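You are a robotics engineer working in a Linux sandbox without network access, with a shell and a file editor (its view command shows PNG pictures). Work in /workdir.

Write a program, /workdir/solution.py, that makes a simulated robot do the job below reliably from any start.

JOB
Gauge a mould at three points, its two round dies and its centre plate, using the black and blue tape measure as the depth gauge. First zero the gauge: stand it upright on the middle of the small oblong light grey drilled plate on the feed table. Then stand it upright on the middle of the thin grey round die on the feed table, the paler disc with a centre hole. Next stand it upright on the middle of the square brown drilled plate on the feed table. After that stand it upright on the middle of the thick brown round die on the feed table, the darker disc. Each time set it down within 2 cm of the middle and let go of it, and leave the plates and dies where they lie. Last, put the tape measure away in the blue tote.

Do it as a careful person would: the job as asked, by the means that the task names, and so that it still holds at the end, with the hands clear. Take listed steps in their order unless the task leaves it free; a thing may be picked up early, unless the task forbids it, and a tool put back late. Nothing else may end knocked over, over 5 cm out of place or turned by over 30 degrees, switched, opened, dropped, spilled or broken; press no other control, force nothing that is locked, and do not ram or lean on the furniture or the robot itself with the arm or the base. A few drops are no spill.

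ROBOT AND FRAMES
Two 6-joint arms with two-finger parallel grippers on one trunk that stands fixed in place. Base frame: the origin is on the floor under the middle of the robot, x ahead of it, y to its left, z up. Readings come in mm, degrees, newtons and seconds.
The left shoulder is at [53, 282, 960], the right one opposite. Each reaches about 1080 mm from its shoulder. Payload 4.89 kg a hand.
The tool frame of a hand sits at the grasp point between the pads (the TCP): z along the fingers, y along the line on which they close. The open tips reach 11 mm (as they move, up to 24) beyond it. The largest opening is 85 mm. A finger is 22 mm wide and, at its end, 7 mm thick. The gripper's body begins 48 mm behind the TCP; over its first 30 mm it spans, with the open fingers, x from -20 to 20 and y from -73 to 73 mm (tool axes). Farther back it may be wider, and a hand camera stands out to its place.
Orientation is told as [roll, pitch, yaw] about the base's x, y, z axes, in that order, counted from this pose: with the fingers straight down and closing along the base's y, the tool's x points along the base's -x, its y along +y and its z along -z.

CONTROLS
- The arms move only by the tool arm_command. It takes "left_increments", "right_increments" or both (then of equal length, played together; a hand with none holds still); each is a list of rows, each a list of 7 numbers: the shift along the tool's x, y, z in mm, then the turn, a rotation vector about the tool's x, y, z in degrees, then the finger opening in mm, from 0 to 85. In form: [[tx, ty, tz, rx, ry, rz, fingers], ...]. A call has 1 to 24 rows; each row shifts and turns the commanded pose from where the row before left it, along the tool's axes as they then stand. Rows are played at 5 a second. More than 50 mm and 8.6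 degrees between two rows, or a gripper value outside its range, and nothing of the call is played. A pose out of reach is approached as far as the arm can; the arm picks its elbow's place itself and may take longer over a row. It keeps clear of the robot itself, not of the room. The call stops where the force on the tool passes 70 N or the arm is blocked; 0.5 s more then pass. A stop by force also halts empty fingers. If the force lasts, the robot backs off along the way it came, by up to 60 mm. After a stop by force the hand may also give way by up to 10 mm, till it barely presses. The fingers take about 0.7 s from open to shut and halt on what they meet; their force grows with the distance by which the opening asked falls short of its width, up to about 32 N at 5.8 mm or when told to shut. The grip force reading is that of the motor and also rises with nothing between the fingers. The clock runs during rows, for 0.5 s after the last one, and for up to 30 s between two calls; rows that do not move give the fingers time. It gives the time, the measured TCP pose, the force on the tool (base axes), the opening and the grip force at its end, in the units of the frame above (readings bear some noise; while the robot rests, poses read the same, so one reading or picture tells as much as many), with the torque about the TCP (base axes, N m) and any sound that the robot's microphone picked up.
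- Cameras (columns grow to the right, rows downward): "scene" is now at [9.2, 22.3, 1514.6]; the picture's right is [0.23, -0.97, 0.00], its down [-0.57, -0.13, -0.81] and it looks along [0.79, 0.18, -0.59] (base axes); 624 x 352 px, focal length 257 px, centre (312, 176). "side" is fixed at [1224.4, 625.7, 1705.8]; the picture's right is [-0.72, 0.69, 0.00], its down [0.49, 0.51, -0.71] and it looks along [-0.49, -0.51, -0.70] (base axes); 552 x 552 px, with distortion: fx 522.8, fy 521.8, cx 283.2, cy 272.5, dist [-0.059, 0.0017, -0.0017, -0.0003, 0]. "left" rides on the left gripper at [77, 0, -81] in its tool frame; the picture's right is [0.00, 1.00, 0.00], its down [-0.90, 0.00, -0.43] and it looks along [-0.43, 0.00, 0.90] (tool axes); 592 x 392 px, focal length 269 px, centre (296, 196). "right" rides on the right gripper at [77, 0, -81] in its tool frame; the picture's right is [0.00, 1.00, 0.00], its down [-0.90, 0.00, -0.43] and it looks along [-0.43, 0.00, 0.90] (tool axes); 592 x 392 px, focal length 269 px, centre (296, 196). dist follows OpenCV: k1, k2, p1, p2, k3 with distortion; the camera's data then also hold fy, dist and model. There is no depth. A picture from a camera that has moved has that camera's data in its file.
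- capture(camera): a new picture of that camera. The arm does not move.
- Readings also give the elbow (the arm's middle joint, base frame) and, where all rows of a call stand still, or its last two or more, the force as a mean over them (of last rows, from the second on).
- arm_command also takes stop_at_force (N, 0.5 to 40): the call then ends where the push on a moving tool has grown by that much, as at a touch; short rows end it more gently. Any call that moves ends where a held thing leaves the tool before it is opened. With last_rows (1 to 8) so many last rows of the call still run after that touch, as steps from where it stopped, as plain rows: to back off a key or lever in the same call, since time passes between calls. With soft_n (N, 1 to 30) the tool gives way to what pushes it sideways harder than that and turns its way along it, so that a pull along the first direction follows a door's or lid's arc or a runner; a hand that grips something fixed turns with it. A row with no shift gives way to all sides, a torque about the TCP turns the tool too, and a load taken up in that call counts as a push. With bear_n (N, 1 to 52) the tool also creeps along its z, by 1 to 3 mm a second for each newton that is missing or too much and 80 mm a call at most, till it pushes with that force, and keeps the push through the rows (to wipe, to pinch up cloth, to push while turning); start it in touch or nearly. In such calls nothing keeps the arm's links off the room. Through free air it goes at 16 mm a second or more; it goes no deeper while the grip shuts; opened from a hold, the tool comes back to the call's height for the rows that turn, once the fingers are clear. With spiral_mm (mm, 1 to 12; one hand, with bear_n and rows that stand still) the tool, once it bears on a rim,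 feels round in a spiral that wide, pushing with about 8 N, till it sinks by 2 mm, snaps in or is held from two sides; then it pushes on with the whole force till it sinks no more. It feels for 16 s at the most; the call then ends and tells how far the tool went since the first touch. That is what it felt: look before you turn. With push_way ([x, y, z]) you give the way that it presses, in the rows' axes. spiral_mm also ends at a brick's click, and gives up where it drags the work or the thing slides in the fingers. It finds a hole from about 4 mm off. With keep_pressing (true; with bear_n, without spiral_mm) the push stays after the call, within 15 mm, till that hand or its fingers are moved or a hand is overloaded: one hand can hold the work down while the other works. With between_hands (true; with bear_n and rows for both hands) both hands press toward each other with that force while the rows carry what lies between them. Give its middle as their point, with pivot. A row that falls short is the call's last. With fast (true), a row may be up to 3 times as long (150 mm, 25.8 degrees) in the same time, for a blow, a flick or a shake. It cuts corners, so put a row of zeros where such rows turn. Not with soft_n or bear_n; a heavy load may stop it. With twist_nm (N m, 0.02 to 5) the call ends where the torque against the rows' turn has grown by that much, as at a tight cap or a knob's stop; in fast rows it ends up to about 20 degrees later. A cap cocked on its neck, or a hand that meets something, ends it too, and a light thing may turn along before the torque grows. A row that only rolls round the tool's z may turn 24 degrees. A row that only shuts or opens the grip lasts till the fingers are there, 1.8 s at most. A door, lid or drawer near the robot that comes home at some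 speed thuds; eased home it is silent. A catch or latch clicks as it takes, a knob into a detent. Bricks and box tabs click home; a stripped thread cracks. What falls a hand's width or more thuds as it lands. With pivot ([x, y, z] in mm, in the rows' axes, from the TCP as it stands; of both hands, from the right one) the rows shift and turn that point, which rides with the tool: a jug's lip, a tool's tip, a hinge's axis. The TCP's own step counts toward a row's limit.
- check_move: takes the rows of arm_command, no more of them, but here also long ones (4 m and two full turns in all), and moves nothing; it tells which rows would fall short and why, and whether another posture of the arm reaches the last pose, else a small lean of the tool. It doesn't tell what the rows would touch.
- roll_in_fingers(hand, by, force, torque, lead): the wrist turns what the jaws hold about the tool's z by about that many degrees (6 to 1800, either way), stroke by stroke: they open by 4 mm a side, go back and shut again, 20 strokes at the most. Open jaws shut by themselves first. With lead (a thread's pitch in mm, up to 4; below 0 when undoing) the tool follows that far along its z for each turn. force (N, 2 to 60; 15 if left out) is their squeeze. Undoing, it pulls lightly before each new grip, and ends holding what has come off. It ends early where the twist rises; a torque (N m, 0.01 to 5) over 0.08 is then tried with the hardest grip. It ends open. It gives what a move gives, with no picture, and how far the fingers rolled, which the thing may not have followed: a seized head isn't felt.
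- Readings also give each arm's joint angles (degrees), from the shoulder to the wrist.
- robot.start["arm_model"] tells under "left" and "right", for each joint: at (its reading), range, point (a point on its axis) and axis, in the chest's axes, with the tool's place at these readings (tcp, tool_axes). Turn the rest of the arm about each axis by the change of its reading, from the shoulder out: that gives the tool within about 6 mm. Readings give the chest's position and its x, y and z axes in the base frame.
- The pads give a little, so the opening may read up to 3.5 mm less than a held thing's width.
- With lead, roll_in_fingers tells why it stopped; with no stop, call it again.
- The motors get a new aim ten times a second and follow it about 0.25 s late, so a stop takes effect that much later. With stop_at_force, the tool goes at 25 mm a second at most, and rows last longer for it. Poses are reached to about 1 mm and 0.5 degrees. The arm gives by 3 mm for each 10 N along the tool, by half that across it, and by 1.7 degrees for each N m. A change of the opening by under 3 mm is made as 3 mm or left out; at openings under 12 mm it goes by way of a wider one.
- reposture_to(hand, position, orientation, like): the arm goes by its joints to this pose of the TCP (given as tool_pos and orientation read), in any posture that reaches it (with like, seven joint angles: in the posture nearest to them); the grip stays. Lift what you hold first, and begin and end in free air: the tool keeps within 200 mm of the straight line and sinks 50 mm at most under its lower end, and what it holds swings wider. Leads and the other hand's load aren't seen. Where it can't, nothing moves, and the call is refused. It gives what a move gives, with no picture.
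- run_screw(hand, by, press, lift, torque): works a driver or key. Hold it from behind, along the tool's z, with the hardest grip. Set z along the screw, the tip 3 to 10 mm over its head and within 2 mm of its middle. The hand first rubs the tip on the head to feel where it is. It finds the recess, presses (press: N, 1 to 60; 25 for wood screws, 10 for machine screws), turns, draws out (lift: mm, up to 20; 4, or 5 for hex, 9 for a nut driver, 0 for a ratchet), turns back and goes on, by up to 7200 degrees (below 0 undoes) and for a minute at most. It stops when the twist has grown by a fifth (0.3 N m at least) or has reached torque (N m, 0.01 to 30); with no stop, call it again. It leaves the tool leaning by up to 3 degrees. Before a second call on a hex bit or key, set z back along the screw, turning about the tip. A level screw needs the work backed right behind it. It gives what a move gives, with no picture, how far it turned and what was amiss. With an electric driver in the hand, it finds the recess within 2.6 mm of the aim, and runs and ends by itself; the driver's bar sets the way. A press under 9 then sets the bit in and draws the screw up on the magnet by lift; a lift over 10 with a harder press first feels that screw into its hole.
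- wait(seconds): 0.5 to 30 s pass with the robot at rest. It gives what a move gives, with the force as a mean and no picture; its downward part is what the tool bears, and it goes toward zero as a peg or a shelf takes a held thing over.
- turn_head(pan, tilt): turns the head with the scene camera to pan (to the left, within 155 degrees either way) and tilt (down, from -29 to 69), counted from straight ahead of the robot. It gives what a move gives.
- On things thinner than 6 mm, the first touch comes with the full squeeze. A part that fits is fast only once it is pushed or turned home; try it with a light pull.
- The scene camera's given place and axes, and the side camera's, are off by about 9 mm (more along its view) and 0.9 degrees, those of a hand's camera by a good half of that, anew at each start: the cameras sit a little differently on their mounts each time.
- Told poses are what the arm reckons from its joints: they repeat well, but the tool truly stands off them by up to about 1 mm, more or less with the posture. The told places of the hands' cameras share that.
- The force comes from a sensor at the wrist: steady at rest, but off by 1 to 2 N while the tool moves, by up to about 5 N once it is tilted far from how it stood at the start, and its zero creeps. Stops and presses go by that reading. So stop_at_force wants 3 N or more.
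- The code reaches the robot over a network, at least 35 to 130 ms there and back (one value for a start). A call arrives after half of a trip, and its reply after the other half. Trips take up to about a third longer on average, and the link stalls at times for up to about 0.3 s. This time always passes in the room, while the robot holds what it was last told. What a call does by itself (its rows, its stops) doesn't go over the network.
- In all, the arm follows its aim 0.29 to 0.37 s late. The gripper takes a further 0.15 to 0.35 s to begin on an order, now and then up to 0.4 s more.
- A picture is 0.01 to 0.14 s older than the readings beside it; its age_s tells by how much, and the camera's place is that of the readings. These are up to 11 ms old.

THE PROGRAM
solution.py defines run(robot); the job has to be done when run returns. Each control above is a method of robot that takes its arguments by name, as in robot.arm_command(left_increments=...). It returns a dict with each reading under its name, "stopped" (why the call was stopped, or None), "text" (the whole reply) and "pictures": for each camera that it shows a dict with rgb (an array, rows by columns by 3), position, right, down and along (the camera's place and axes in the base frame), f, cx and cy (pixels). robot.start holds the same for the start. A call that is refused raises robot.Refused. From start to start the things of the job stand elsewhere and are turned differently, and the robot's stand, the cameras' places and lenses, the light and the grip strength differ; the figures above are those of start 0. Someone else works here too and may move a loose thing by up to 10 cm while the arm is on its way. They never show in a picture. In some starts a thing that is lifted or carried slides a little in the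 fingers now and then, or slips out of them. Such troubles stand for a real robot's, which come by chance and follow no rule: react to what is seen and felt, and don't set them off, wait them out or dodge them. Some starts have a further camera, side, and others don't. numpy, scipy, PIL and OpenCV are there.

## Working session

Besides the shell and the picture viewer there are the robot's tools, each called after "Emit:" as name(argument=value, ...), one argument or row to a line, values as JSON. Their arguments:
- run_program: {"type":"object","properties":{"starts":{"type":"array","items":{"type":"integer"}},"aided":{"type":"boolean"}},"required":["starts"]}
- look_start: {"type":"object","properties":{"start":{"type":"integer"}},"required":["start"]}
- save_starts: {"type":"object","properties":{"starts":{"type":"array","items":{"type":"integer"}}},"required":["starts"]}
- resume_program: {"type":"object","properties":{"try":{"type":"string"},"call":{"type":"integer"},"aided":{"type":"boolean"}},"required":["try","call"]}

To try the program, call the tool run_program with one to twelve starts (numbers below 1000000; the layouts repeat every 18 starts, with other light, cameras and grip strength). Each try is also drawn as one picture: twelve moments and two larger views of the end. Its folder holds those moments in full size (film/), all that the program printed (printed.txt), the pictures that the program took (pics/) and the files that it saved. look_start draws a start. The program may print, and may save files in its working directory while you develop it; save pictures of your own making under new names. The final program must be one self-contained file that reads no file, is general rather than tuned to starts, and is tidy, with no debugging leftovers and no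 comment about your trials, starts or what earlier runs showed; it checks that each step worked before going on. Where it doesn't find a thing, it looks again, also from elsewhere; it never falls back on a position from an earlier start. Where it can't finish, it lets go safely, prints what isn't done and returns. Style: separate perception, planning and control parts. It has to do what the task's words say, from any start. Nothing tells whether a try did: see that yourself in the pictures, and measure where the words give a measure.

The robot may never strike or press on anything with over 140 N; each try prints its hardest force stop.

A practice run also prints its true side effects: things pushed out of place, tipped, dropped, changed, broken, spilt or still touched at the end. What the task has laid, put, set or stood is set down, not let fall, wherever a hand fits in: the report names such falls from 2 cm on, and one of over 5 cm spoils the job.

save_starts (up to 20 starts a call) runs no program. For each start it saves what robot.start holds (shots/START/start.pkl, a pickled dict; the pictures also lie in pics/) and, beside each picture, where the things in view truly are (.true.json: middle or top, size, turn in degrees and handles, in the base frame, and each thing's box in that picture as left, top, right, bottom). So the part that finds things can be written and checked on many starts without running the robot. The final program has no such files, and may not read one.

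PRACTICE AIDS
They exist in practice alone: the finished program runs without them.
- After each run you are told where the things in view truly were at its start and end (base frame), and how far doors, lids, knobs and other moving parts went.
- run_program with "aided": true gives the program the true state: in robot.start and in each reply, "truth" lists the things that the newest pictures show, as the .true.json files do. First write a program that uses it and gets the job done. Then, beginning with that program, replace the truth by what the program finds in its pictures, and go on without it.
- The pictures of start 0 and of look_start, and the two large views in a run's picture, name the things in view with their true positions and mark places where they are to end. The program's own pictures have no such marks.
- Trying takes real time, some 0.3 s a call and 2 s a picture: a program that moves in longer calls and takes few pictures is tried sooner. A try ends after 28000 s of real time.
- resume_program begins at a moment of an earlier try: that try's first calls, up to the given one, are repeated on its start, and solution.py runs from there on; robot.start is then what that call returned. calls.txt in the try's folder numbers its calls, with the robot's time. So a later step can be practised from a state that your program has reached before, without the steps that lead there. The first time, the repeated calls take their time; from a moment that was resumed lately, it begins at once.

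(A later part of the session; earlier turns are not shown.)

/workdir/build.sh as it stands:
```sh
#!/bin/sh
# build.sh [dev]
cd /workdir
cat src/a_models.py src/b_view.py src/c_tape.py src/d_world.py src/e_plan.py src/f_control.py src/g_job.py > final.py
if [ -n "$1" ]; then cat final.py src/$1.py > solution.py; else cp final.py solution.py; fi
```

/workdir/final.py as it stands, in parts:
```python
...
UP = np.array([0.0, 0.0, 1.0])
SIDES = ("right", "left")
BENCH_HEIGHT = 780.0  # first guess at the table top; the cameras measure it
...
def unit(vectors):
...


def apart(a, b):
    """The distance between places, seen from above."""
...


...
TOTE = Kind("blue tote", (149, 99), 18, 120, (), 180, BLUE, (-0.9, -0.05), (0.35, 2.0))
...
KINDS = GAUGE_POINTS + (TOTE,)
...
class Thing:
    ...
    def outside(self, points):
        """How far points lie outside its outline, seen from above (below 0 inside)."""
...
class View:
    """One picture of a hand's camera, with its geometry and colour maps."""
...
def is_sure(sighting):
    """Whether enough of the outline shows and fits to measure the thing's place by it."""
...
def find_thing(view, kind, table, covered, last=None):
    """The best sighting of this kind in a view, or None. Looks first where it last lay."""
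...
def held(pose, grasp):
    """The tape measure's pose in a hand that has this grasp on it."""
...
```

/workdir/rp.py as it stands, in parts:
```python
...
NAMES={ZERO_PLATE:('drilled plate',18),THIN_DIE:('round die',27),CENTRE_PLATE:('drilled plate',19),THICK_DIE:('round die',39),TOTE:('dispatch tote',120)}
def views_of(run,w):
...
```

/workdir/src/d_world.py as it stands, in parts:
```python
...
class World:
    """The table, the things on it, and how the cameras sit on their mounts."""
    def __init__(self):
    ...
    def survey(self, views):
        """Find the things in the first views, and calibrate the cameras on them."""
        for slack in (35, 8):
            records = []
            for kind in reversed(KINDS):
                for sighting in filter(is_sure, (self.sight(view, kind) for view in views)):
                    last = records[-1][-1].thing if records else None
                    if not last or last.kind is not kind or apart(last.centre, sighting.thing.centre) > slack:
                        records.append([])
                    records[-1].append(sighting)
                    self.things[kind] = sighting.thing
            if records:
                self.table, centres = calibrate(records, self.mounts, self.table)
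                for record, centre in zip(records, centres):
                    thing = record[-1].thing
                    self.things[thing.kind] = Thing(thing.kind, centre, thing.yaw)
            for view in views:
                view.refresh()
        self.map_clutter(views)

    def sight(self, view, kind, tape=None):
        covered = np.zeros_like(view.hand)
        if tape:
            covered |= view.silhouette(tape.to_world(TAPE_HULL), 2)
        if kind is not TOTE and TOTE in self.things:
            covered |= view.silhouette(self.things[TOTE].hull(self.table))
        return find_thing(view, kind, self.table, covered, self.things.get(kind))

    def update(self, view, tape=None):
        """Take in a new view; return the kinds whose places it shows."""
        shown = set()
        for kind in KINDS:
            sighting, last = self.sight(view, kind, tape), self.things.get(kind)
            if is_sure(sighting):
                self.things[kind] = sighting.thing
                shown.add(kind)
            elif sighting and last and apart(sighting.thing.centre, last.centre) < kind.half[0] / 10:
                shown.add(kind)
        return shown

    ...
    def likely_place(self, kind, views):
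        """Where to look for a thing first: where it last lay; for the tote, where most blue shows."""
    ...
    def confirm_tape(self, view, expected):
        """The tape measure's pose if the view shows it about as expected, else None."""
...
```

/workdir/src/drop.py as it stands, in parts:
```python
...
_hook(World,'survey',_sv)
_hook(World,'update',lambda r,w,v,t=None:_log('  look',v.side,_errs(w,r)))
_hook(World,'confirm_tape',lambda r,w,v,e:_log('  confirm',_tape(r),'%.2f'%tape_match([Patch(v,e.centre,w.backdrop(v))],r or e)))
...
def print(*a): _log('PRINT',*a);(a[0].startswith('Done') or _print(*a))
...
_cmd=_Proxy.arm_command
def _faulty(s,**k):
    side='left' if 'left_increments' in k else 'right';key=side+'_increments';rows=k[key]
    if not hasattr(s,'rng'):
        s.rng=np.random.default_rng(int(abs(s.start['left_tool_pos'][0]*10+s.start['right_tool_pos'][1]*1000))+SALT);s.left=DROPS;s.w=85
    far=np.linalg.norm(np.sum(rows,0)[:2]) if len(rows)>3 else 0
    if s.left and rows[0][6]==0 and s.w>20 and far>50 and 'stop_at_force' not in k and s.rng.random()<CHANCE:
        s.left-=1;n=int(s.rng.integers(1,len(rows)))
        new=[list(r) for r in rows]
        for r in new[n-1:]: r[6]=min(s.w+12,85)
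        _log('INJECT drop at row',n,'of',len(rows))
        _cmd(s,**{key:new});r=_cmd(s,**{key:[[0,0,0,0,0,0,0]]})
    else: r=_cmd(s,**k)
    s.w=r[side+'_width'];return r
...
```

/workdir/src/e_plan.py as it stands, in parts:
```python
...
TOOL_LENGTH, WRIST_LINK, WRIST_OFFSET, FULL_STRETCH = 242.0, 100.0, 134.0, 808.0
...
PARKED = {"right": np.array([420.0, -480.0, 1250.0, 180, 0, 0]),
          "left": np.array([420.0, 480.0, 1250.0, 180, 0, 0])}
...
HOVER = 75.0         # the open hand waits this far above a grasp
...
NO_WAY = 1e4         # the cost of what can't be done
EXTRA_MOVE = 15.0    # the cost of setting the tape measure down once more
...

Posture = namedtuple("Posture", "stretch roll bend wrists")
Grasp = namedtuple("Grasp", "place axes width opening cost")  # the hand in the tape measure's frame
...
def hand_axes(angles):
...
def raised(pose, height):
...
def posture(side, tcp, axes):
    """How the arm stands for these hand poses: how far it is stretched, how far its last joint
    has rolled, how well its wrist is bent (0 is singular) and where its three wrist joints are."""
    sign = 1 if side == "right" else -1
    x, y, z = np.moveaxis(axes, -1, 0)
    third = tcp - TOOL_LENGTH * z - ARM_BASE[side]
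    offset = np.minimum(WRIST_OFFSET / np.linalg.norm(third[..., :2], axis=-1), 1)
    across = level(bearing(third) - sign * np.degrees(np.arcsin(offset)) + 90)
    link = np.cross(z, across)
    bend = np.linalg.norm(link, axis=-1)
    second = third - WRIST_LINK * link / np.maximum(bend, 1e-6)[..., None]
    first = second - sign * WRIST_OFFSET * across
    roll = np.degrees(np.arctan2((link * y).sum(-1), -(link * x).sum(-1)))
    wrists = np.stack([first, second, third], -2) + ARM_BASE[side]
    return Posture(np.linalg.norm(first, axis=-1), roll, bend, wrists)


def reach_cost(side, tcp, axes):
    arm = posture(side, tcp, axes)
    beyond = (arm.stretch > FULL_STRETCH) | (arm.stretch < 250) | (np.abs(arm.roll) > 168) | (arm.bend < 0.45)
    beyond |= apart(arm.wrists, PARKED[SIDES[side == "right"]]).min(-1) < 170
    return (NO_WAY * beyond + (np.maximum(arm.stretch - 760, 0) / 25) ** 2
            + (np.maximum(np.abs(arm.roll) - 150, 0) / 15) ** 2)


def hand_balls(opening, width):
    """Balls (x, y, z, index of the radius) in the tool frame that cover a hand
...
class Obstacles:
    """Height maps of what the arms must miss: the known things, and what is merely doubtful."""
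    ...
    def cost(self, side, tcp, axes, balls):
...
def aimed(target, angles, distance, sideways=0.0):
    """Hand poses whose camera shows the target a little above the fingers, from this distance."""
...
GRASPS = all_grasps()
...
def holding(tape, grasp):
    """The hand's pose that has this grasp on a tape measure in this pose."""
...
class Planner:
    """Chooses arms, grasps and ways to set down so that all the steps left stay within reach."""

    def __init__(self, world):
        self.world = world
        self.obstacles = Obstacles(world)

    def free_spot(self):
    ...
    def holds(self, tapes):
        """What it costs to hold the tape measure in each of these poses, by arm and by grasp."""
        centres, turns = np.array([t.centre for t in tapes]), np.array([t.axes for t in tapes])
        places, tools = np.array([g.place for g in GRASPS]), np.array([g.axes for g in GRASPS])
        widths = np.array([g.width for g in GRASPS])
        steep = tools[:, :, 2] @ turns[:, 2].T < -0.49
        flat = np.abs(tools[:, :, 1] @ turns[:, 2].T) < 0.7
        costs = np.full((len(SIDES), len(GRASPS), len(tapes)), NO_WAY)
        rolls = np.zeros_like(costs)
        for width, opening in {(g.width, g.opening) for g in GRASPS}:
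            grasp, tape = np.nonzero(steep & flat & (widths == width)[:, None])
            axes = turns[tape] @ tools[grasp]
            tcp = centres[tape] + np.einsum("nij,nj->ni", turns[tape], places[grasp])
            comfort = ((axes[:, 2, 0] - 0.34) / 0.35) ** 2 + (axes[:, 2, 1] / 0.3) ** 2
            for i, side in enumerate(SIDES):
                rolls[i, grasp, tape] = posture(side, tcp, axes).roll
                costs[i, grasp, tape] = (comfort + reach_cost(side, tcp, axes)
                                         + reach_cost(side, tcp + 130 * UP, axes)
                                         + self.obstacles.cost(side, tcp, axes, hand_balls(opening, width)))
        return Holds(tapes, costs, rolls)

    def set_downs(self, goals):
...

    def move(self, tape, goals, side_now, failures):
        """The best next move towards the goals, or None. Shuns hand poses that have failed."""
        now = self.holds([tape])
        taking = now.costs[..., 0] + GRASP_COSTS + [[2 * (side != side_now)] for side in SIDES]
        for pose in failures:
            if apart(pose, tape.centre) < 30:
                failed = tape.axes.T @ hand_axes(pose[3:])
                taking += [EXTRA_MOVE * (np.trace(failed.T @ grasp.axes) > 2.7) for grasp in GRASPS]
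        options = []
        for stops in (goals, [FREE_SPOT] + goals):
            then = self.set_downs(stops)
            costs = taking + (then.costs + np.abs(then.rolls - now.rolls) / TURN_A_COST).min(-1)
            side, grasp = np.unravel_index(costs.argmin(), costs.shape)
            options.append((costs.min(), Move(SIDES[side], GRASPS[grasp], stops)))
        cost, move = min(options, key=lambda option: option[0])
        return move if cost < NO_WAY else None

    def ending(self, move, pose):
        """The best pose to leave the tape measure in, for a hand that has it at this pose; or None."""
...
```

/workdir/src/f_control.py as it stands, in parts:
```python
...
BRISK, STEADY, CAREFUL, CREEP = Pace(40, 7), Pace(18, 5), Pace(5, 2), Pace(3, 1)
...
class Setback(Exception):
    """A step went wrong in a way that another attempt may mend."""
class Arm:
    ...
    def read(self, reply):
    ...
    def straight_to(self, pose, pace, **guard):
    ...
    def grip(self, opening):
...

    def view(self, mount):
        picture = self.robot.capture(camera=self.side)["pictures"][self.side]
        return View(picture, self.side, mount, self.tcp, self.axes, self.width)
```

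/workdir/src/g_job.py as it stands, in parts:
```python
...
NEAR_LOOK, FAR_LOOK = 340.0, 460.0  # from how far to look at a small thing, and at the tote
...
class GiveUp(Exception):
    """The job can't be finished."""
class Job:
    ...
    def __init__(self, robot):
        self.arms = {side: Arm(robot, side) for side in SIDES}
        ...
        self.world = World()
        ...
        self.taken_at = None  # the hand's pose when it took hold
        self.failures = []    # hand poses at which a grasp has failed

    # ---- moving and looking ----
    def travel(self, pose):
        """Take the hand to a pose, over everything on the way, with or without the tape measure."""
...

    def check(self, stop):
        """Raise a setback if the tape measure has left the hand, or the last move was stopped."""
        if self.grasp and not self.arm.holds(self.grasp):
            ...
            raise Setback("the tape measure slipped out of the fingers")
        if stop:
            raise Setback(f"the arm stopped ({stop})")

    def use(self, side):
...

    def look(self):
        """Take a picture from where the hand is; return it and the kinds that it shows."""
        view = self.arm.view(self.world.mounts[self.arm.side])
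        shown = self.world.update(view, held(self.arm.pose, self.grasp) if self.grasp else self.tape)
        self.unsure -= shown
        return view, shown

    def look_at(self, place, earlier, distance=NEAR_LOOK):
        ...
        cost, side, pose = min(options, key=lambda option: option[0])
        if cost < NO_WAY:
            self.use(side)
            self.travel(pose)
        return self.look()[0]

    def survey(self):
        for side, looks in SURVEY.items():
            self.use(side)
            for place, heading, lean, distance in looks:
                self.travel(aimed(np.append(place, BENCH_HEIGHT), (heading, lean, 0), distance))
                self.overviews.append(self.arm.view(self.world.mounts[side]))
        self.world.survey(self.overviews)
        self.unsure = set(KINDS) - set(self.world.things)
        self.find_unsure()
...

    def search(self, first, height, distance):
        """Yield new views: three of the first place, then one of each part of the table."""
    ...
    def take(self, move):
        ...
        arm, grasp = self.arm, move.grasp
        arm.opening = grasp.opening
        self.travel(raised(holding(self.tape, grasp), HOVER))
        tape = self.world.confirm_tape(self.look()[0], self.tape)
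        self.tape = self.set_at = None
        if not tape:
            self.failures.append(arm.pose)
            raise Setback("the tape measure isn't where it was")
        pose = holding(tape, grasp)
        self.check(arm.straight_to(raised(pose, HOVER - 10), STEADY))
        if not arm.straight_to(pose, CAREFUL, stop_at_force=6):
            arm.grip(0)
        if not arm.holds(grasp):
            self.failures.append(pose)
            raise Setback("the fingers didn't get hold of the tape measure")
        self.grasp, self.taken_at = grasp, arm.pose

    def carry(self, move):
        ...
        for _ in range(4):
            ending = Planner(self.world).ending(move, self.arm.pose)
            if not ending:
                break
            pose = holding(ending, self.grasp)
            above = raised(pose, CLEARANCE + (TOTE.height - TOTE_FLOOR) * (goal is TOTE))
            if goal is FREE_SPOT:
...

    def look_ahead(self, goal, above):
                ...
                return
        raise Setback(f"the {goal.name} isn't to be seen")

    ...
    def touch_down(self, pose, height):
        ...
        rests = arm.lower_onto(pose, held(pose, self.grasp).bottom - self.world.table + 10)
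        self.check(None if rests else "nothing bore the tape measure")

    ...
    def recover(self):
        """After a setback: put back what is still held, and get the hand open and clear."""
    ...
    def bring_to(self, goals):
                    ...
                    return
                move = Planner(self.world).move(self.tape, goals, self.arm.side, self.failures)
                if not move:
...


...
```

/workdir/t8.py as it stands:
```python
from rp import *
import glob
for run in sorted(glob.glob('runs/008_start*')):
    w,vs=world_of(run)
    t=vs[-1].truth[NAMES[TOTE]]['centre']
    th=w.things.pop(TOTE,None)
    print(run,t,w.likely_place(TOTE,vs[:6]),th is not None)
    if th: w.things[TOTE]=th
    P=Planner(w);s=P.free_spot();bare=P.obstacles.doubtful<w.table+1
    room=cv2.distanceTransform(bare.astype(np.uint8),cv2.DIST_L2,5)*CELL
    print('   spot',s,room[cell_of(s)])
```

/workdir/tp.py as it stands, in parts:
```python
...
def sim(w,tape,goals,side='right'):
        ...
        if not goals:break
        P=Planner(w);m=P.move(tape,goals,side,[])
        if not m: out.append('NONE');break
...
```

```bash
cd /workdir && python3 - <<'E'
def sub(f,a,b):
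    s=open(f).read(); assert s.count(a)==1,(f,a,s.count(a)); open(f,'w').write(s.replace(a,b))
P='src/e_plan.py';W='src/d_world.py';J='src/g_job.py'
sub(P,'"stretch roll bend wrists"','"stretch roll swing wrists"')
sub(P,'''    has rolled, how well its wrist is bent (0 is singular) and where its three wrist joints are."""''','''    has rolled, how far the hand swings out of the arm's plane and where its wrist joints are."""''')
sub(P,'''    link = np.cross(z, across)
    bend = np.linalg.norm(link, axis=-1)
    second = third - WRIST_LINK * link / np.maximum(bend, 1e-6)[..., None]
''','''    link = unit(np.cross(z, across) + 1e-9)
    second = third - WRIST_LINK * link
''')
sub(P,'''    return Posture(np.linalg.norm(first, axis=-1), roll, bend, wrists)''','''    swing = np.degrees(np.arcsin(np.clip(sign * (across * z).sum(-1), -1, 1)))
    return Posture(np.linalg.norm(first, axis=-1), roll, swing, wrists)''')
sub(P,'''    arm = posture(side, tcp, axes)
    beyond = (arm.stretch > FULL_STRETCH) | (arm.stretch < 250) | (np.abs(arm.roll) > 168) | (arm.bend < 0.45)
    beyond |= apart(arm.wrists, PARKED[SIDES[side == "right"]]).min(-1) < 170
''','''    """What it costs an arm to hold these hand poses while the other arm is parked."""
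    arm = posture(side, tcp, axes)
    beyond = (arm.stretch > FULL_STRETCH) | (arm.stretch < 350) | (np.abs(arm.roll) > 168)
    beyond |= (arm.swing < -52) | (arm.swing > 63)
    beyond |= apart(arm.wrists, PARKED[SIDES[side == "right"]]).min(-1) < 220
''')
# failures
sub(P,'''    def __init__(self, world):
        self.world = world
        self.obstacles = Obstacles(world)
''','''    def __init__(self, world, failures):
        self.world, self.failures = world, failures
        self.obstacles = Obstacles(world)

    def distrust(self, side, tcp, axes):
        """The cost of hand poses for being like those at which this arm has failed."""
        alike = [(apart(tcp, pose) < 40) & ((axes * hand_axes(pose[3:])).sum((1, 2)) > 2.7)
                 for failed_side, pose in self.failures if failed_side == side]
        return EXTRA_MOVE * sum(alike)
''')
sub(P,'''                costs[i, grasp, tape] = (comfort + reach_cost(side, tcp, axes)
                                         + reach_cost(side, tcp + 130 * UP, axes)
                                         + self.obstacles.cost(side, tcp, axes, hand_balls(opening, width)))
''','''                costs[i, grasp, tape] = (
                    comfort + reach_cost(side, tcp, axes) + reach_cost(side, tcp + 130 * UP, axes)
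                    + self.obstacles.cost(side, tcp, axes, hand_balls(opening, width))
                    + self.distrust(side, tcp, axes))
''')
sub(P,'''    def move(self, tape, goals, side_now, failures):
        """The best next move towards the goals, or None. Shuns hand poses that have failed."""''','''    def move(self, tape, goals, side_now):
        """The best next move towards the goals, or None."""''')
sub(P,'''        for pose in failures:
            if apart(pose, tape.centre) < 30:
                failed = tape.axes.T @ hand_axes(pose[3:])
                taking += [EXTRA_MOVE * (np.trace(failed.T @ grasp.axes) > 2.7) for grasp in GRASPS]
''','')
sub(J,'''        self.failures = []    # hand poses at which a grasp has failed
''','''        self.aim = self.arm.pose  # where the hand is to take it or set it down
        self.failures = []    # the arms and aims that have failed
''')
sub(J,'''        if stop:
            raise Setback(f"the arm stopped ({stop})")
''','''        if trouble:
            self.failures.append((self.arm.side, self.aim))
            raise Setback(trouble)
''')
sub(J,'''    def check(self, stop):
        """Raise a setback if the tape measure has left the hand, or the last move was stopped."""''','''    def check(self, trouble):
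        """Raise a setback if the tape measure has left the hand, or if there is this trouble."""''')
sub(J,'''        arm.opening = grasp.opening
        self.travel(raised(holding(self.tape, grasp), HOVER))
        tape = self.world.confirm_tape(self.look()[0], self.tape)
        self.tape = self.set_at = None
        if not tape:
            self.failures.append(arm.pose)
            raise Setback("the tape measure isn't where it was")
        pose = holding(tape, grasp)
        self.check(arm.straight_to(raised(pose, HOVER - 10), STEADY))
        if not arm.straight_to(pose, CAREFUL, stop_at_force=6):
            arm.grip(0)
        if not arm.holds(grasp):
            self.failures.append(pose)
            raise Setback("the fingers didn't get hold of the tape measure")
''','''        arm.opening, self.aim = grasp.opening, holding(self.tape, grasp)
        self.travel(raised(self.aim, HOVER))
        tape = self.world.confirm_tape(self.look()[0], self.tape)
        self.tape = self.set_at = None
        self.check(not tape and "the tape measure isn't where it was")
        pose = holding(tape, grasp)
        self.check(arm.straight_to(raised(pose, HOVER - 10), STEADY))
        self.check(arm.straight_to(pose, CAREFUL, stop_at_force=6))
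        arm.grip(0)
        self.check(not arm.holds(grasp) and "the fingers didn't get hold of the tape measure")
''')
sub(J,'''            ending = Planner(self.world).ending(move, self.arm.pose)
            if not ending:
                break
            pose = holding(ending, self.grasp)
''','''            ending = Planner(self.world, self.failures).ending(move, self.arm.pose)
            if not ending:
                break
            pose = self.aim = holding(ending, self.grasp)
''')
sub(J,'''        raise Setback(f"the {goal.name} isn't to be seen")''','''        self.check(f"the {goal.name} isn't to be seen")''')
sub(J,'''self.check(None if rests else "nothing bore the tape measure")''','''self.check(not rests and "nothing bore the tape measure")''')
sub(J,'''Planner(self.world).move(self.tape, goals, self.arm.side, self.failures)''','''Planner(self.world, self.failures).move(self.tape, goals, self.arm.side)''')
# looks
sub(J,'''        if cost < NO_WAY:
            self.use(side)
            self.travel(pose)
        return self.look()[0]
''','''        if cost < NO_WAY:
            self.go_to_look(side, pose)
        return self.look()[0]
''')
sub(J,'''    def look(self):''','''    def go_to_look(self, side, pose):
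        """Take an empty hand to a pose, or as near as it gets: a picture from there will do."""
        try:
            self.use(side)
            self.travel(pose)
        except Setback:
            self.recover()

    def look(self):''')
sub(J,'''            self.use(side)
            for place, heading, lean, distance in looks:
                self.travel(aimed(np.append(place, BENCH_HEIGHT), (heading, lean, 0), distance))
                self.overviews.append(self.arm.view(self.world.mounts[side]))
''','''            for place, heading, lean, distance in looks:
                target = np.append(place, BENCH_HEIGHT)
                self.go_to_look(side, aimed(target, (heading, lean, 0), distance))
                self.overviews.append(self.arm.view(self.world.mounts))
''')
sub(J,'''self.arm.view(self.world.mounts[self.arm.side])''','''self.arm.view(self.world.mounts)''')
sub('src/f_control.py','''    def view(self, mount):''','''    def view(self, mounts):''')
sub('src/f_control.py','''View(picture, self.side, mount, self''','''View(picture, self.side, mounts[self.side], self''')
sub(J,'''        for kind in KINDS:
            if kind in self.unsure:
                place = self.world.likely_place(kind, self.overviews)
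                views = self.search(place, kind.height, FAR_LOOK if kind is TOTE else NEAR_LOOK)
                if all(kind in self.unsure for _ in views):
                    raise GiveUp(f"the {kind.name} can't be found")
''','''        for kind in filter(self.unsure.__contains__, KINDS[::-1]):
            place = self.world.likely_place(kind, self.overviews)
            views = self.search(place, kind.height, FAR_LOOK if kind is TOTE else NEAR_LOOK)
            for count, _ in enumerate(views):
                if kind not in self.unsure:
                    break
                if count == 2:  # it isn't near its last place: from here on, look for it anywhere
                    self.world.things.pop(kind, None)
            else:
                raise GiveUp(f"the {kind.name} can't be found")
''')
sub(J,'''        for kind in filter(self.unsure.__contains__, KINDS[::-1]):
''','''        for kind in (kind for kind in reversed(KINDS) if kind in self.unsure):
''')
# voting
sub(W,'''        for slack in (35, 8):
            records = []
''','''        for slack in (35, 8):
            self.vote(views, slack)
            records = []
''')
sub(W,'''    def sight(self, view, kind, tape=None):
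''','''    def vote(self, views, slack):
        """Place each thing where most of the views find it. No two things share a place."""
        found = [find_thing(view, kind, self.table, np.zeros_like(view.hand))
                 for view in views for kind in KINDS]
        found = [sighting.thing for sighting in found if is_sure(sighting)]

        def votes(thing):
            return sum(other.kind is thing.kind and apart(other.centre, thing.centre) < slack
                       for other in found)

        self.things = {}
        for thing in sorted(found, key=votes, reverse=True):
            if thing.kind not in self.things and self.has_room(thing):
                self.things[thing.kind] = thing

    def has_room(self, thing):
        return all(other.outside(thing.centre) > 0
                   for other in self.things.values() if other.kind is not thing.kind)

    def sight(self, view, kind, tape=None):
''')
sub(W,'''        return find_thing(view, kind, self.table, covered, self.things.get(kind))
''','''        sighting = find_thing(view, kind, self.table, covered, self.things.get(kind))
        return sighting if sighting and self.has_room(sighting.thing) else None
''')
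E
sed -i 's/Planner(w)/Planner(w,[])/; s/goals,side,\[\])/goals,side)/' tp.py t8.py
./build.sh drop && cat > t13.py <<'E'
from rp import *
import glob
for run in sys.argv[1:]:
    t=time.time();w=World();vs=views_of(run,w);t=time.time();w.survey(vs[:6]);T=vs[-1].truth
    print(run[5:],'%.1fs'%(time.time()-t),'%.1f'%w.table,[round(float(apart(w.things[k].centre,np.array(T[NAMES[k]]['centre']))),1) if k in w.things else None for k in KINDS])
E
python3 t13.py runs/00[789]_* runs/010_*; python3 tp.py
```

```text
007_start1 13.9s 779.3 [0.7, 0.3, 0.5, 1.6, 3.3]
007_start2 12.4s 777.8 [0.1, 0.9, 0.3, 0.6, 2.6]
007_start4 12.2s 778.6 [1.2, 1.6, 0.9, 0.4, 2.2]
007_start7 13.1s 778.8 [0.5, 1.1, 0.8, 1.5, 3.0]
008_start10 12.9s 778.6 [0.3, 0.9, 0.3, 0.1, 2.8]
008_start11 12.7s 778.7 [0.3, 0.3, 0.8, 0.8, 2.1]
008_start3 14.4s 778.9 [1.4, 0.6, 0.5, 0.7, 2.3]
008_start4 13.6s 778.5 [0.9, 1.7, 0.9, 0.4, 2.3]
008_start5 13.2s 777.5 [0.5, 0.7, 0.4, 0.6, 1.9]
008_start6 16.5s 779.5 [0.8, 0.7, 0.7, 1.1, None]
008_start8 12.5s 779.2 [1.1, 1.2, 0.7, 0.7, 1.6]
008_start9 12.2s 778.4 [1.4, 1.1, 1.0, 1.0, 2.5]
009_start12 12.4s 778.3 [2.6, 1.7, 1.9, 1.6, 2.1]
009_start13 11.9s 779.3 [0.9, 0.6, 1.0, 2.2, 4.4]
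009_start14 12.8s 778.8 [1.1, 0.4, 0.5, 0.9, 3.6]
009_start16 12.8s 780.1 [0.4, 1.6, 1.1, 0.8, 1.1]
009_start17 16.8s 778.3 [1.6, 1.1, 1.0, 1.0, None]
009_start33 12.7s 778.9 [0.2, 0.7, 0.9, 1.2, 4.1]
009_start6 16.1s 779.2 [0.9, 0.8, 0.8, 1.1, None]
010_start18 12.1s 777.9 [0.8, 1.5, 1.4, 1.1, 2.7]
010_start19 11.6s 778.7 [0.9, 1.0, 0.6, 1.4, 4.3]
010_start21 12.1s 777.7 [0.3, 0.7, 0.7, 0.4, 2.7]
010_start24 16.0s 778.2 [0.7, 0.9, 0.8, 0.7, None]
010_start27 14.5s 778.9 [1.1, 1.4, 0.8, 0.2, 3.2]
010_start32 12.7s 779.0 [2.0, 1.4, 1.1, 1.3, 4.7]
0 r32 -90/20>-90/20 h60 s732 | r32 90/20>45/20 h69 s737 | r32 45/30>60/30 h69 s745 | r32 60/30>75/30 h81 s745 | l32 75/20>120/20 h166 s718 5.6s
1 r32 90/30>75/30 h60 s751 | r32 75/20>60/20 h69 s693 | r32 60/30>60/30 h69 s724 | r32 60/50>45/50 h81 s761 | l32 45/30>45/30 h166 s734 5.3s
2 r32 90/20>75/20 h60 s606 | r32 75/20>75/20 h69 s735 | r32 75/20>90/20 h69 s735 | r32 90/20>105/20 h81 s724 | r32 105/30>90/30 h166 s755 5.4s
3 r32 90/20>75/20 h60 s581 | r32 -105/20>-120/20 h69 s710 | r32 60/20>60/20 h69 s743 | r32 60/20>75/20 h81 s743 | l32 -105/20>-135/20 h166 s704 5.4s
4 r32 90/20>75/20 h60 s577 | r32 75/20>75/20 h69 s723 | r32 75/20>90/20 h69 s723 | r32 90/30>90/30 h81 s747 | l32 -90/20>-120/20 h166 s737 5.3s
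5 r32 90/30>75/30 h60 s603 | r32 75/20>75/20 h69 s672 | r32 75/20>90/20 h69 s700 | r32 90/30>90/30 h81 s740 | r32 90/30>60/30 h166 s740 5.3s
6 r32 -90/20>-105/20 h60 s727 | r32 75/20>60/20 h69 s643 | r32 60/20>75/20 h69 s710 | r32 75/30>75/30 h81 s747 | l32 -105/10>-60/10 h166 s727 5.5s
7 r32 90/20>75/20 h60 s608 | r32 75/20>75/20 h69 s712 | r32 75/30>90/30 h69 s763 | l32 -90/50>-60/50 h81 s764 | l32 -60/30>-45/30 h166 s746 5.3s
8 r32 90/20>75/20 h60 s673 | r32 75/20>75/20 h69 s606 | r32 -105/30>-45/30 h69 s747 | l32 -45/30>-45/30 h81 s756 | l32 -45/20>-60/20 h166 s728 5.3s
9 r32 90/20>75/20 h60 s606 | r32 75/20>60/20 h69 s654 | r32 60/20>75/20 h69 s692 | r32 75/30>90/30 h81 s729 | l32 -90/20>-30/20 h166 s729 5.5s
10 r32 90/20>75/20 h60 s616 | r32 75/30>60/30 h69 s745 | r32 60/30>75/30 h69 s745 | r32 75/20>45/20 h81 s748 | l32 45/20>60/20 h166 s749 5.6s
11 r32 90/20>75/20 h60 s575 | r32 75/20>75/20 h69 s626 | r32 75/20>90/20 h69 s683 | r32 90/30>90/30 h81 s743 | l32 -90/30>-45/30 h166 s729 5.3s
12 r32 90/20>75/20 h60 s654 | r32 75/20>75/20 h69 s722 | r32 75/20>75/20 h69 s728 | r32 75/40>90/40 h81 s764 | l32 -90/30>-135/30 h166 s778 5.2s
13 r32 90/20>75/20 h60 s620 | r32 -105/20>-120/20 h69 s730 | r32 60/20>90/20 h69 s719 | l32 -90/30>-75/30 h81 s741 | l32 -75/30>-45/30 h166 s741 5.4s
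14 r32 -90/20>-105/20 h60 s543 | r32 75/20>75/20 h69 s630 | r32 -105/20>-90/20 h69 s709 | r32 90/20>105/20 h81 s736 | r32 105/20>60/20 h166 s736 5.7s
15 r32 90/20>75/20 h60 s674 | r32 -105/20>-120/20 h69 s697 | r32 60/30>45/30 h69 s742 | r32 45/40>45/40 h81 s764 | l32 45/30>45/30 h166 s778 5.5s
16 r32 -90/20>-105/20 h60 s594 | r32 75/20>60/20 h69 s645 | r32 60/20>75/20 h69 s679 | r32 75/20>90/20 h81 s732 | r32 90/20>75/20 h166 s752 5.5s
17 r32 -90/20>-105/20 h60 s515 | r32 -105/20>-120/20 h69 s648 | r32 60/20>75/20 h69 s533 | r32 75/20>90/20 h81 s627 | r32 90/20>135/20 h166 s637 5.3s
```

```bash
cd /workdir && python3 - <<'E'
def sub(f,a,b):
    s=open(f).read(); assert s.count(a)==1,(f,a,s.count(a)); open(f,'w').write(s.replace(a,b))
W='src/d_world.py';J='src/g_job.py'
sub(J,'''            for count, _ in enumerate(views):
                if kind not in self.unsure:
                    break
                if count == 2:  # it isn't near its last place: from here on, look for it anywhere
                    self.world.things.pop(kind, None)
            else:
                raise''','''            if all(kind in self.unsure for _ in views):
                raise''')
sub(J,'''        shown = self.world.update(view, held(self.arm.pose, self.grasp) if self.grasp else self.tape)
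''','''        tape = held(self.arm.pose, self.grasp) if self.grasp else self.tape
        shown = self.world.update(view, tape, self.unsure)
''')
sub(W,'''    def sight(self, view, kind, tape=None):
''','''    def sight(self, view, kind, tape=None, anywhere=False):
        """A sighting of a thing near its last place; failing that, if asked, anywhere in the view."""
''')
sub(W,'''        sighting = find_thing(view, kind, self.table, covered, self.things.get(kind))
''','''        last = self.things.get(kind)
        sighting = find_thing(view, kind, self.table, covered, last)
        if anywhere and last and not sighting:
            sighting = find_thing(view, kind, self.table, covered)
''')
sub(W,'''    def update(self, view, tape=None):''','''    def update(self, view, tape, unsure):''')
sub(W,'''self.sight(view, kind, tape), self.things.get(kind)''','''self.sight(view, kind, tape, kind in unsure), self.things.get(kind)''')
for f in ('src/dev.py','src/drop.py'): sub(f,"lambda r,w,v,t=None:","lambda r,w,v,*a:")
E
sed -i 's/^SALT,DROPS,CHANCE=.*/SALT,DROPS,CHANCE=1,3,0.3/' src/drop.py
python3 - <<'E'
s=open('/workdir/src/drop.py').read()
s=s.replace("""        _cmd(s,**{key:new});r=_cmd(s,**{key:[[0,0,0,0,0,0,0]]})
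""","""        _cmd(s,**{key:new});r=dict(_cmd(s,**{key:[[0,0,0,0,0,0,min(s.w+12,85)]]}));r[side+'_width']=0.
""").replace("far>50","far>70")
open('/workdir/src/drop.py','w').write(s)
E
./build.sh drop; python3 -c "import solution"
```

```text
(no output)
```

Emit:
run_program(
  starts=[20,22,23,24,25,27,29,35],
  aided=true,
)

```text
start 20: the program ran to its end; ended at 540 s after 264 calls; force stops 0; side effects: none; picture: runs/012_start20/film.png
truly, at the start (base frame, mm): tape measure middle [733.0, -100.0, 813.0], turned -90.0 degrees; drilled plate middle [675.0, -254.0, 789.0], turned -133.0 degrees; round die middle [917.0, -275.0, 794.0], turned 95.0 degrees; drilled plate middle [840.0, -140.0, 789.0], turned -90.0 degrees; round die middle [777.0, 26.0, 800.0], turned -75.0 degrees; dispatch tote middle [688.0, 286.0, 840.0], turned 37.0 degrees; emergency stop knob middle [835.0, -420.0, 869.0], slid to 0.0 (shut 0.0, open 8.0)
truly, at the end (base frame, mm): tape measure middle [703.0, 268.0, 817.0], turned -30.0 degrees; drilled plate middle [675.0, -254.0, 789.0], turned -133.0 degrees; round die middle [917.0, -275.0, 794.0], turned 95.0 degrees; drilled plate middle [840.0, -140.0, 789.0], turned -90.0 degrees; round die middle [777.0, 26.0, 800.0], turned -75.0 degrees; dispatch tote middle [688.0, 286.0, 840.0], turned 37.0 degrees
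truly, parts that move: emergency stop knob slides from 0 (shut) to 8 (open) mm: 0 at the start, 0 to 0 on the way, 0 at the end; bench scale tare button slides from 0 (shut) to 2 (open) mm: -0 at the start, -0 to -0 on the way, -0 at the end; start button slides from 0 (shut) to 5 (open) mm: -0 at the start, -0 to -0 on the way, -0 at the end; stop button slides from 0 (shut) to 5 (open) mm: -0 at the start, -0 to -0 on the way, -0 at the end; mode selector turns from 0 (shut) to 60 (open) degrees: 0 at the start, 0 to 0 on the way, 0 at the end; counter reset button slides from 0 (shut) to 5 (open) mm: -0 at the start, -0 to -0 on the way, -0 at the end
On the way to the thin grey die: the tape measure slipped out of the fingers.
On the way to the thin grey die: the tape measure slipped out of the fingers.
On the way to the thick brown die: the tape measure slipped out of the fingers.
end 540.4 s 72 pictures; steps done 5

start 22: the program ran to its end; ended at 304 s after 140 calls; force stops 0; side effects: tape was dropped, not set down; tape measure was let fall 10 cm into its place; picture: runs/012_start22/film.png
truly, at the start (base frame, mm): tape measure middle [710.0, -121.0, 813.0], turned -90.0 degrees; drilled plate middle [632.0, -264.0, 789.0], turned 131.0 degrees; round die middle [906.0, -291.0, 794.0], turned 29.0 degrees; drilled plate middle [840.0, -140.0, 789.0], turned -90.0 degrees; round die middle [843.0, 36.0, 800.0], turned -74.0 degrees; dispatch tote middle [652.0, 297.0, 840.0], turned -58.0 degrees
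truly, at the end (base frame, mm): tape measure middle [636.0, 283.0, 817.0], turned 0.0 degrees; drilled plate middle [632.0, -264.0, 789.0], turned 131.0 degrees; round die middle [906.0, -291.0, 794.0], turned 29.0 degrees; drilled plate middle [840.0, -140.0, 789.0], turned -90.0 degrees; round die middle [843.0, 36.0, 800.0], turned -74.0 degrees; dispatch tote middle [652.0, 297.0, 840.0], turned -58.0 degrees
truly, parts that move: bench scale tare button slides from 0 (shut) to 2 (open) mm: -0 at the start, -0 to -0 on the way, -0 at the end; emergency stop knob slides from 0 (shut) to 8 (open) mm: 0 at the start, 0 to 0 on the way, 0 at the end; start button slides from 0 (shut) to 5 (open) mm: -0 at the start, -0 to -0 on the way, -0 at the end; stop button slides from 0 (shut) to 5 (open) mm: -0 at the start, -0 to -0 on the way, -0 at the end; mode selector turns from 0 (shut) to 60 (open) degrees: 0 at the start, 0 to 0 on the way, 0 at the end
On the way to the blue tote: the tape measure slipped out of the fingers.
On the way to the blue tote: the tape measure slipped out of the fingers.
end 303.5 s 39 pictures; steps done 5

start 23: the program ran to its end; ended at 311 s after 142 calls; force stops 0; side effects: none; picture: runs/012_start23/film.png
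truly, at the start (base frame, mm): tape measure middle [734.0, -64.0, 813.0], turned -90.0 degrees; drilled plate middle [603.0, -207.0, 789.0], turned 177.0 degrees; round die middle [856.0, -309.0, 794.0], turned -20.0 degrees; drilled plate middle [840.0, -140.0, 789.0], turned -90.0 degrees; round die middle [843.0, 19.0, 800.0], turned -114.0 degrees; dispatch tote middle [726.0, 208.0, 840.0], turned -178.0 degrees
truly, at the end (base frame, mm): tape measure middle [725.0, 231.0, 817.0], turned 75.0 degrees; drilled plate middle [597.0, -214.0, 789.0], turned 176.0 degrees; round die middle [856.0, -309.0, 794.0], turned -20.0 degrees; drilled plate middle [840.0, -140.0, 789.0], turned -90.0 degrees; round die middle [843.0, 19.0, 800.0], turned -114.0 degrees; dispatch tote middle [726.0, 208.0, 840.0], turned -178.0 degrees
truly, parts that move: bench scale tare button slides from 0 (shut) to 2 (open) mm: -0 at the start, -0 to -0 on the way, -0 at the end; emergency stop knob slides from 0 (shut) to 8 (open) mm: 0 at the start, 0 to 0 on the way, 0 at the end; start button slides from 0 (shut) to 5 (open) mm: -0 at the start, -0 to -0 on the way, -0 at the end; stop button slides from 0 (shut) to 5 (open) mm: -0 at the start, -0 to -0 on the way, -0 at the end; mode selector turns from 0 (shut) to 60 (open) degrees: 0 at the start, 0 to 0 on the way, 0 at the end
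On the way to the thin grey die: the tape measure slipped out of the fingers.
end 310.6 s 38 pictures; steps done 5

start 24: the program ran to its end; ended at 220 s after 102 calls; force stops 0; side effects: tape on the floor; picture: runs/012_start24/film.png
truly, at the start (base frame, mm): tape measure middle [625.0, 100.0, 813.0], turned -90.0 degrees; drilled plate middle [577.0, -130.0, 789.0], turned -132.0 degrees; round die middle [834.0, -201.0, 794.0], turned 138.0 degrees; drilled plate middle [840.0, -40.0, 789.0], turned -90.0 degrees; round die middle [831.0, 117.0, 800.0], turned -175.0 degrees; dispatch tote middle [675.0, 387.0, 840.0], turned 74.0 degrees; emergency stop knob middle [835.0, -320.0, 869.0], slid to 0.0 (shut 0.0, open 8.0)
truly, at the end (base frame, mm): tape measure middle [206.0, -249.0, 16.0], turned 81.0 degrees; drilled plate middle [577.0, -130.0, 789.0], turned -132.0 degrees; round die middle [834.0, -201.0, 794.0], turned 138.0 degrees; drilled plate middle [840.0, -40.0, 789.0], turned -90.0 degrees; round die middle [831.0, 117.0, 800.0], turned -175.0 degrees; dispatch tote middle [675.0, 387.0, 840.0], turned 74.0 degrees
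truly, parts that move: emergency stop knob slides from 0 (shut) to 8 (open) mm: 0 at the start, 0 to 0 on the way, 0 at the end; bench scale tare button slides from 0 (shut) to 2 (open) mm: -0 at the start, -0 to -0 on the way, -0 at the end; start button slides from 0 (shut) to 5 (open) mm: -0 at the start, -0 to -0 on the way, -0 at the end; stop button slides from 0 (shut) to 5 (open) mm: -0 at the start, -0 to -0 on the way, -0 at the end; mode selector turns from 0 (shut) to 60 (open) degrees: 0 at the start, 0 to 0 on the way, 0 at the end; counter reset button slides from 0 (shut) to 5 (open) mm: -0 at the start, -0 to -0 on the way, -0 at the end
On the way to the light grey plate: the tape measure slipped out of the fingers.
Stopping: the tape measure can't be found. Not done: light grey plate, thin grey die, square brown plate, thick brown die, blue tote.
end 220.0 s 38 pictures; steps done 0

start 25: the program ran to its end; ended at 226 s after 101 calls; force stops 0; side effects: none; picture: runs/012_start25/film.png
truly, at the start (base frame, mm): tape measure middle [684.0, 15.0, 813.0], turned -90.0 degrees; drilled plate middle [669.0, -135.0, 789.0], turned -54.0 degrees; round die middle [888.0, -215.0, 795.0], turned -44.0 degrees; drilled plate middle [890.0, -40.0, 789.0], turned -90.0 degrees; round die middle [946.0, 114.0, 800.0], turned 27.0 degrees; dispatch tote middle [745.0, 367.0, 840.0], turned -1.0 degrees
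truly, at the end (base frame, mm): tape measure middle [746.0, 343.0, 817.0], turned -45.0 degrees; drilled plate middle [669.0, -135.0, 789.0], turned -54.0 degrees; round die middle [888.0, -215.0, 795.0], turned -44.0 degrees; drilled plate middle [890.0, -40.0, 789.0], turned -90.0 degrees; round die middle [946.0, 114.0, 800.0], turned 27.0 degrees; dispatch tote middle [745.0, 367.0, 840.0], turned -1.0 degrees
truly, parts that move: emergency stop knob slides from 0 (shut) to 8 (open) mm: 0 at the start, 0 to 0 on the way, 0 at the end; start button slides from 0 (shut) to 5 (open) mm: -0 at the start, -0 to -0 on the way, -0 at the end; stop button slides from 0 (shut) to 5 (open) mm: -0 at the start, -0 to -0 on the way, -0 at the end; mode selector turns from 0 (shut) to 60 (open) degrees: 0 at the start, 0 to 0 on the way, 0 at the end; counter reset button slides from 0 (shut) to 5 (open) mm: -0 at the start, -0 to -0 on the way, -0 at the end; bench scale tare button slides from 0 (shut) to 2 (open) mm: -0 at the start, -0 to -0 on the way, -0 at the end
end 226.1 s 29 pictures; steps done 5

start 27: the program ran to its end; ended at 328 s after 149 calls; force stops 0; side effects: none; picture: runs/012_start27/film.png
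truly, at the start (base frame, mm): tape measure middle [715.0, -52.0, 813.0], turned -90.0 degrees; drilled plate middle [637.0, -197.0, 789.0], turned -135.0 degrees; round die middle [859.0, -305.0, 794.0], turned -161.0 degrees; drilled plate middle [851.0, -132.0, 789.0], turned -113.0 degrees; round die middle [829.0, 23.0, 800.0], turned -172.0 degrees; dispatch tote middle [676.0, 262.0, 840.0], turned -82.0 degrees
truly, at the end (base frame, mm): tape measure middle [698.0, 266.0, 817.0], turned -149.0 degrees; drilled plate middle [637.0, -197.0, 789.0], turned -135.0 degrees; round die middle [956.0, -294.0, 794.0], turned -164.0 degrees; drilled plate middle [851.0, -132.0, 789.0], turned -113.0 degrees; round die middle [829.0, 23.0, 800.0], turned -172.0 degrees; dispatch tote middle [676.0, 262.0, 840.0], turned -82.0 degrees
truly, parts that move: bench scale tare button slides from 0 (shut) to 2 (open) mm: -0 at the start, -0 to -0 on the way, -0 at the end; emergency stop knob slides from 0 (shut) to 8 (open) mm: 0 at the start, 0 to 0 on the way, 0 at the end; start button slides from 0 (shut) to 5 (open) mm: -0 at the start, -0 to -0 on the way, -0 at the end; stop button slides from 0 (shut) to 5 (open) mm: -0 at the start, -0 to -0 on the way, -0 at the end; mode selector turns from 0 (shut) to 60 (open) degrees: 0 at the start, 0 to 0 on the way, 0 at the end
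On the way to the thin grey die: the tape measure slipped out of the fingers.
On the way to the thick brown die: the tape measure slipped out of the fingers.
end 327.9 s 41 pictures; steps done 5

start 29: the program ran to its end; ended at 446 s after 212 calls; force stops 0; side effects: none; picture: runs/012_start29/film.png
truly, at the start (base frame, mm): tape measure middle [709.0, -124.0, 813.0], turned -90.0 degrees; drilled plate middle [592.0, -246.0, 789.0], turned -95.0 degrees; round die middle [810.0, -311.0, 794.0], turned -118.0 degrees; drilled plate middle [823.0, -143.0, 789.0], turned -90.0 degrees; round die middle [846.0, 20.0, 800.0], turned -168.0 degrees; dispatch tote middle [640.0, 300.0, 840.0], turned -92.0 degrees
truly, at the end (base frame, mm): tape measure middle [663.0, 300.0, 817.0], turned -150.0 degrees; drilled plate middle [592.0, -246.0, 789.0], turned -95.0 degrees; round die middle [816.0, -311.0, 794.0], turned -125.0 degrees; drilled plate middle [823.0, -143.0, 789.0], turned -90.0 degrees; round die middle [846.0, 20.0, 800.0], turned -168.0 degrees; dispatch tote middle [640.0, 300.0, 840.0], turned -92.0 degrees
truly, parts that move: bench scale tare button slides from 0 (shut) to 2 (open) mm: -0 at the start, -0 to -0 on the way, -0 at the end; emergency stop knob slides from 0 (shut) to 8 (open) mm: 0 at the start, 0 to 0 on the way, 0 at the end; start button slides from 0 (shut) to 5 (open) mm: -0 at the start, -0 to -0 on the way, -0 at the end; stop button slides from 0 (shut) to 5 (open) mm: -0 at the start, -0 to -0 on the way, -0 at the end; mode selector turns from 0 (shut) to 60 (open) degrees: 0 at the start, 0 to 0 on the way, 0 at the end
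On the way to the light grey plate: the tape measure slipped out of the fingers.
On the way to the thin grey die: the tape measure slipped out of the fingers.
On the way to the square brown plate: the tape measure slipped out of the fingers.
On the way to the square brown plate: the tape measure slipped out of the fingers.
end 446.2 s 60 pictures; steps done 5

start 35: the program ran to its end; ended at 528 s after 238 calls; force stops 0; side effects: none; picture: runs/012_start35/film.png
truly, at the start (base frame, mm): tape measure middle [496.0, -68.0, 813.0], turned -90.0 degrees; drilled plate middle [454.0, -237.0, 789.0], turned -40.0 degrees; round die middle [738.0, -306.0, 794.0], turned -175.0 degrees; drilled plate middle [640.0, -140.0, 789.0], turned -90.0 degrees; round die middle [684.0, 40.0, 800.0], turned 43.0 degrees; dispatch tote middle [443.0, 243.0, 840.0], turned 70.0 degrees; emergency stop knob middle [635.0, -420.0, 869.0], slid to 0.0 (shut 0.0, open 8.0); start button middle [620.0, -485.0, 852.0], slid to -0.0 (shut 0.0, open 5.0); stop button middle [620.0, -535.0, 852.0], slid to -0.0 (shut 0.0, open 5.0); lid middle [730.0, 405.0, 990.0], turned -90.0 degrees; mode selector middle [630.0, -600.0, 854.0], turned to 0.0 degrees (shut 0.0, open 60.0); steel cup middle [725.0, 310.0, 825.0], turned -90.0 degrees; water bottle middle [730.0, 405.0, 886.0], turned -90.0 degrees; steel blank middle [802.0, -616.0, 879.0], turned -91.0 degrees; steel blank middle [802.0, -616.0, 879.0], turned -91.0 degrees; steel blank middle [802.0, -614.0, 876.0], turned -91.0 degrees
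truly, at the end (base frame, mm): tape measure middle [421.0, 253.0, 817.0], turned -45.0 degrees; drilled plate middle [454.0, -237.0, 789.0], turned -40.0 degrees; round die middle [738.0, -306.0, 794.0], turned -175.0 degrees; drilled plate middle [640.0, -140.0, 789.0], turned -90.0 degrees; round die middle [684.0, 40.0, 800.0], turned 43.0 degrees; dispatch tote middle [443.0, 243.0, 840.0], turned 70.0 degrees; lid middle [730.0, 405.0, 990.0], turned -90.0 degrees; emergency stop knob middle [635.0, -420.0, 869.0], slid to 0.0 (shut 0.0, open 8.0); start button middle [620.0, -485.0, 852.0], slid to -0.0 (shut 0.0, open 5.0); stop button middle [620.0, -535.0, 852.0], slid to -0.0 (shut 0.0, open 5.0)
truly, parts that move: emergency stop knob slides from 0 (shut) to 8 (open) mm: 0 at the start, 0 to 0 on the way, 0 at the end; start button slides from 0 (shut) to 5 (open) mm: -0 at the start, -0 to -0 on the way, -0 at the end; stop button slides from 0 (shut) to 5 (open) mm: -0 at the start, -0 to -0 on the way, -0 at the end; mode selector turns from 0 (shut) to 60 (open) degrees: 0 at the start, 0 to 0 on the way, 0 at the end; bench scale tare button slides from 0 (shut) to 2 (open) mm: -0 at the start, -0 to -0 on the way, -0 at the end; counter reset button slides from 0 (shut) to 5 (open) mm: -0 at the start, -0 to -0 on the way, -0 at the end
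On the way to the thin grey die: the tape measure slipped out of the fingers.
On the way to the thin grey die: the tape measure slipped out of the fingers.
On the way to the thin grey die: stopped in row 15 (right hand): the force on the tool changed by as much as was asked; the commanded pose now lies on the row's line, as far along as the tool got.
On the way to the thin grey die: stopped in row 13 (right hand): the force on the tool changed by as much as was asked; the commanded pose now lies on the row's line, as far along as the tool got.
On the way to the thin grey die: stopped in row 14 (right hand): the force on the tool changed by as much as was asked; the commanded pose now lies on the row's line, as far along as the tool got.
On the way to the thin grey die: the tape measure slipped out of the fingers.
end 527.6 s 67 pictures; steps done 5
```

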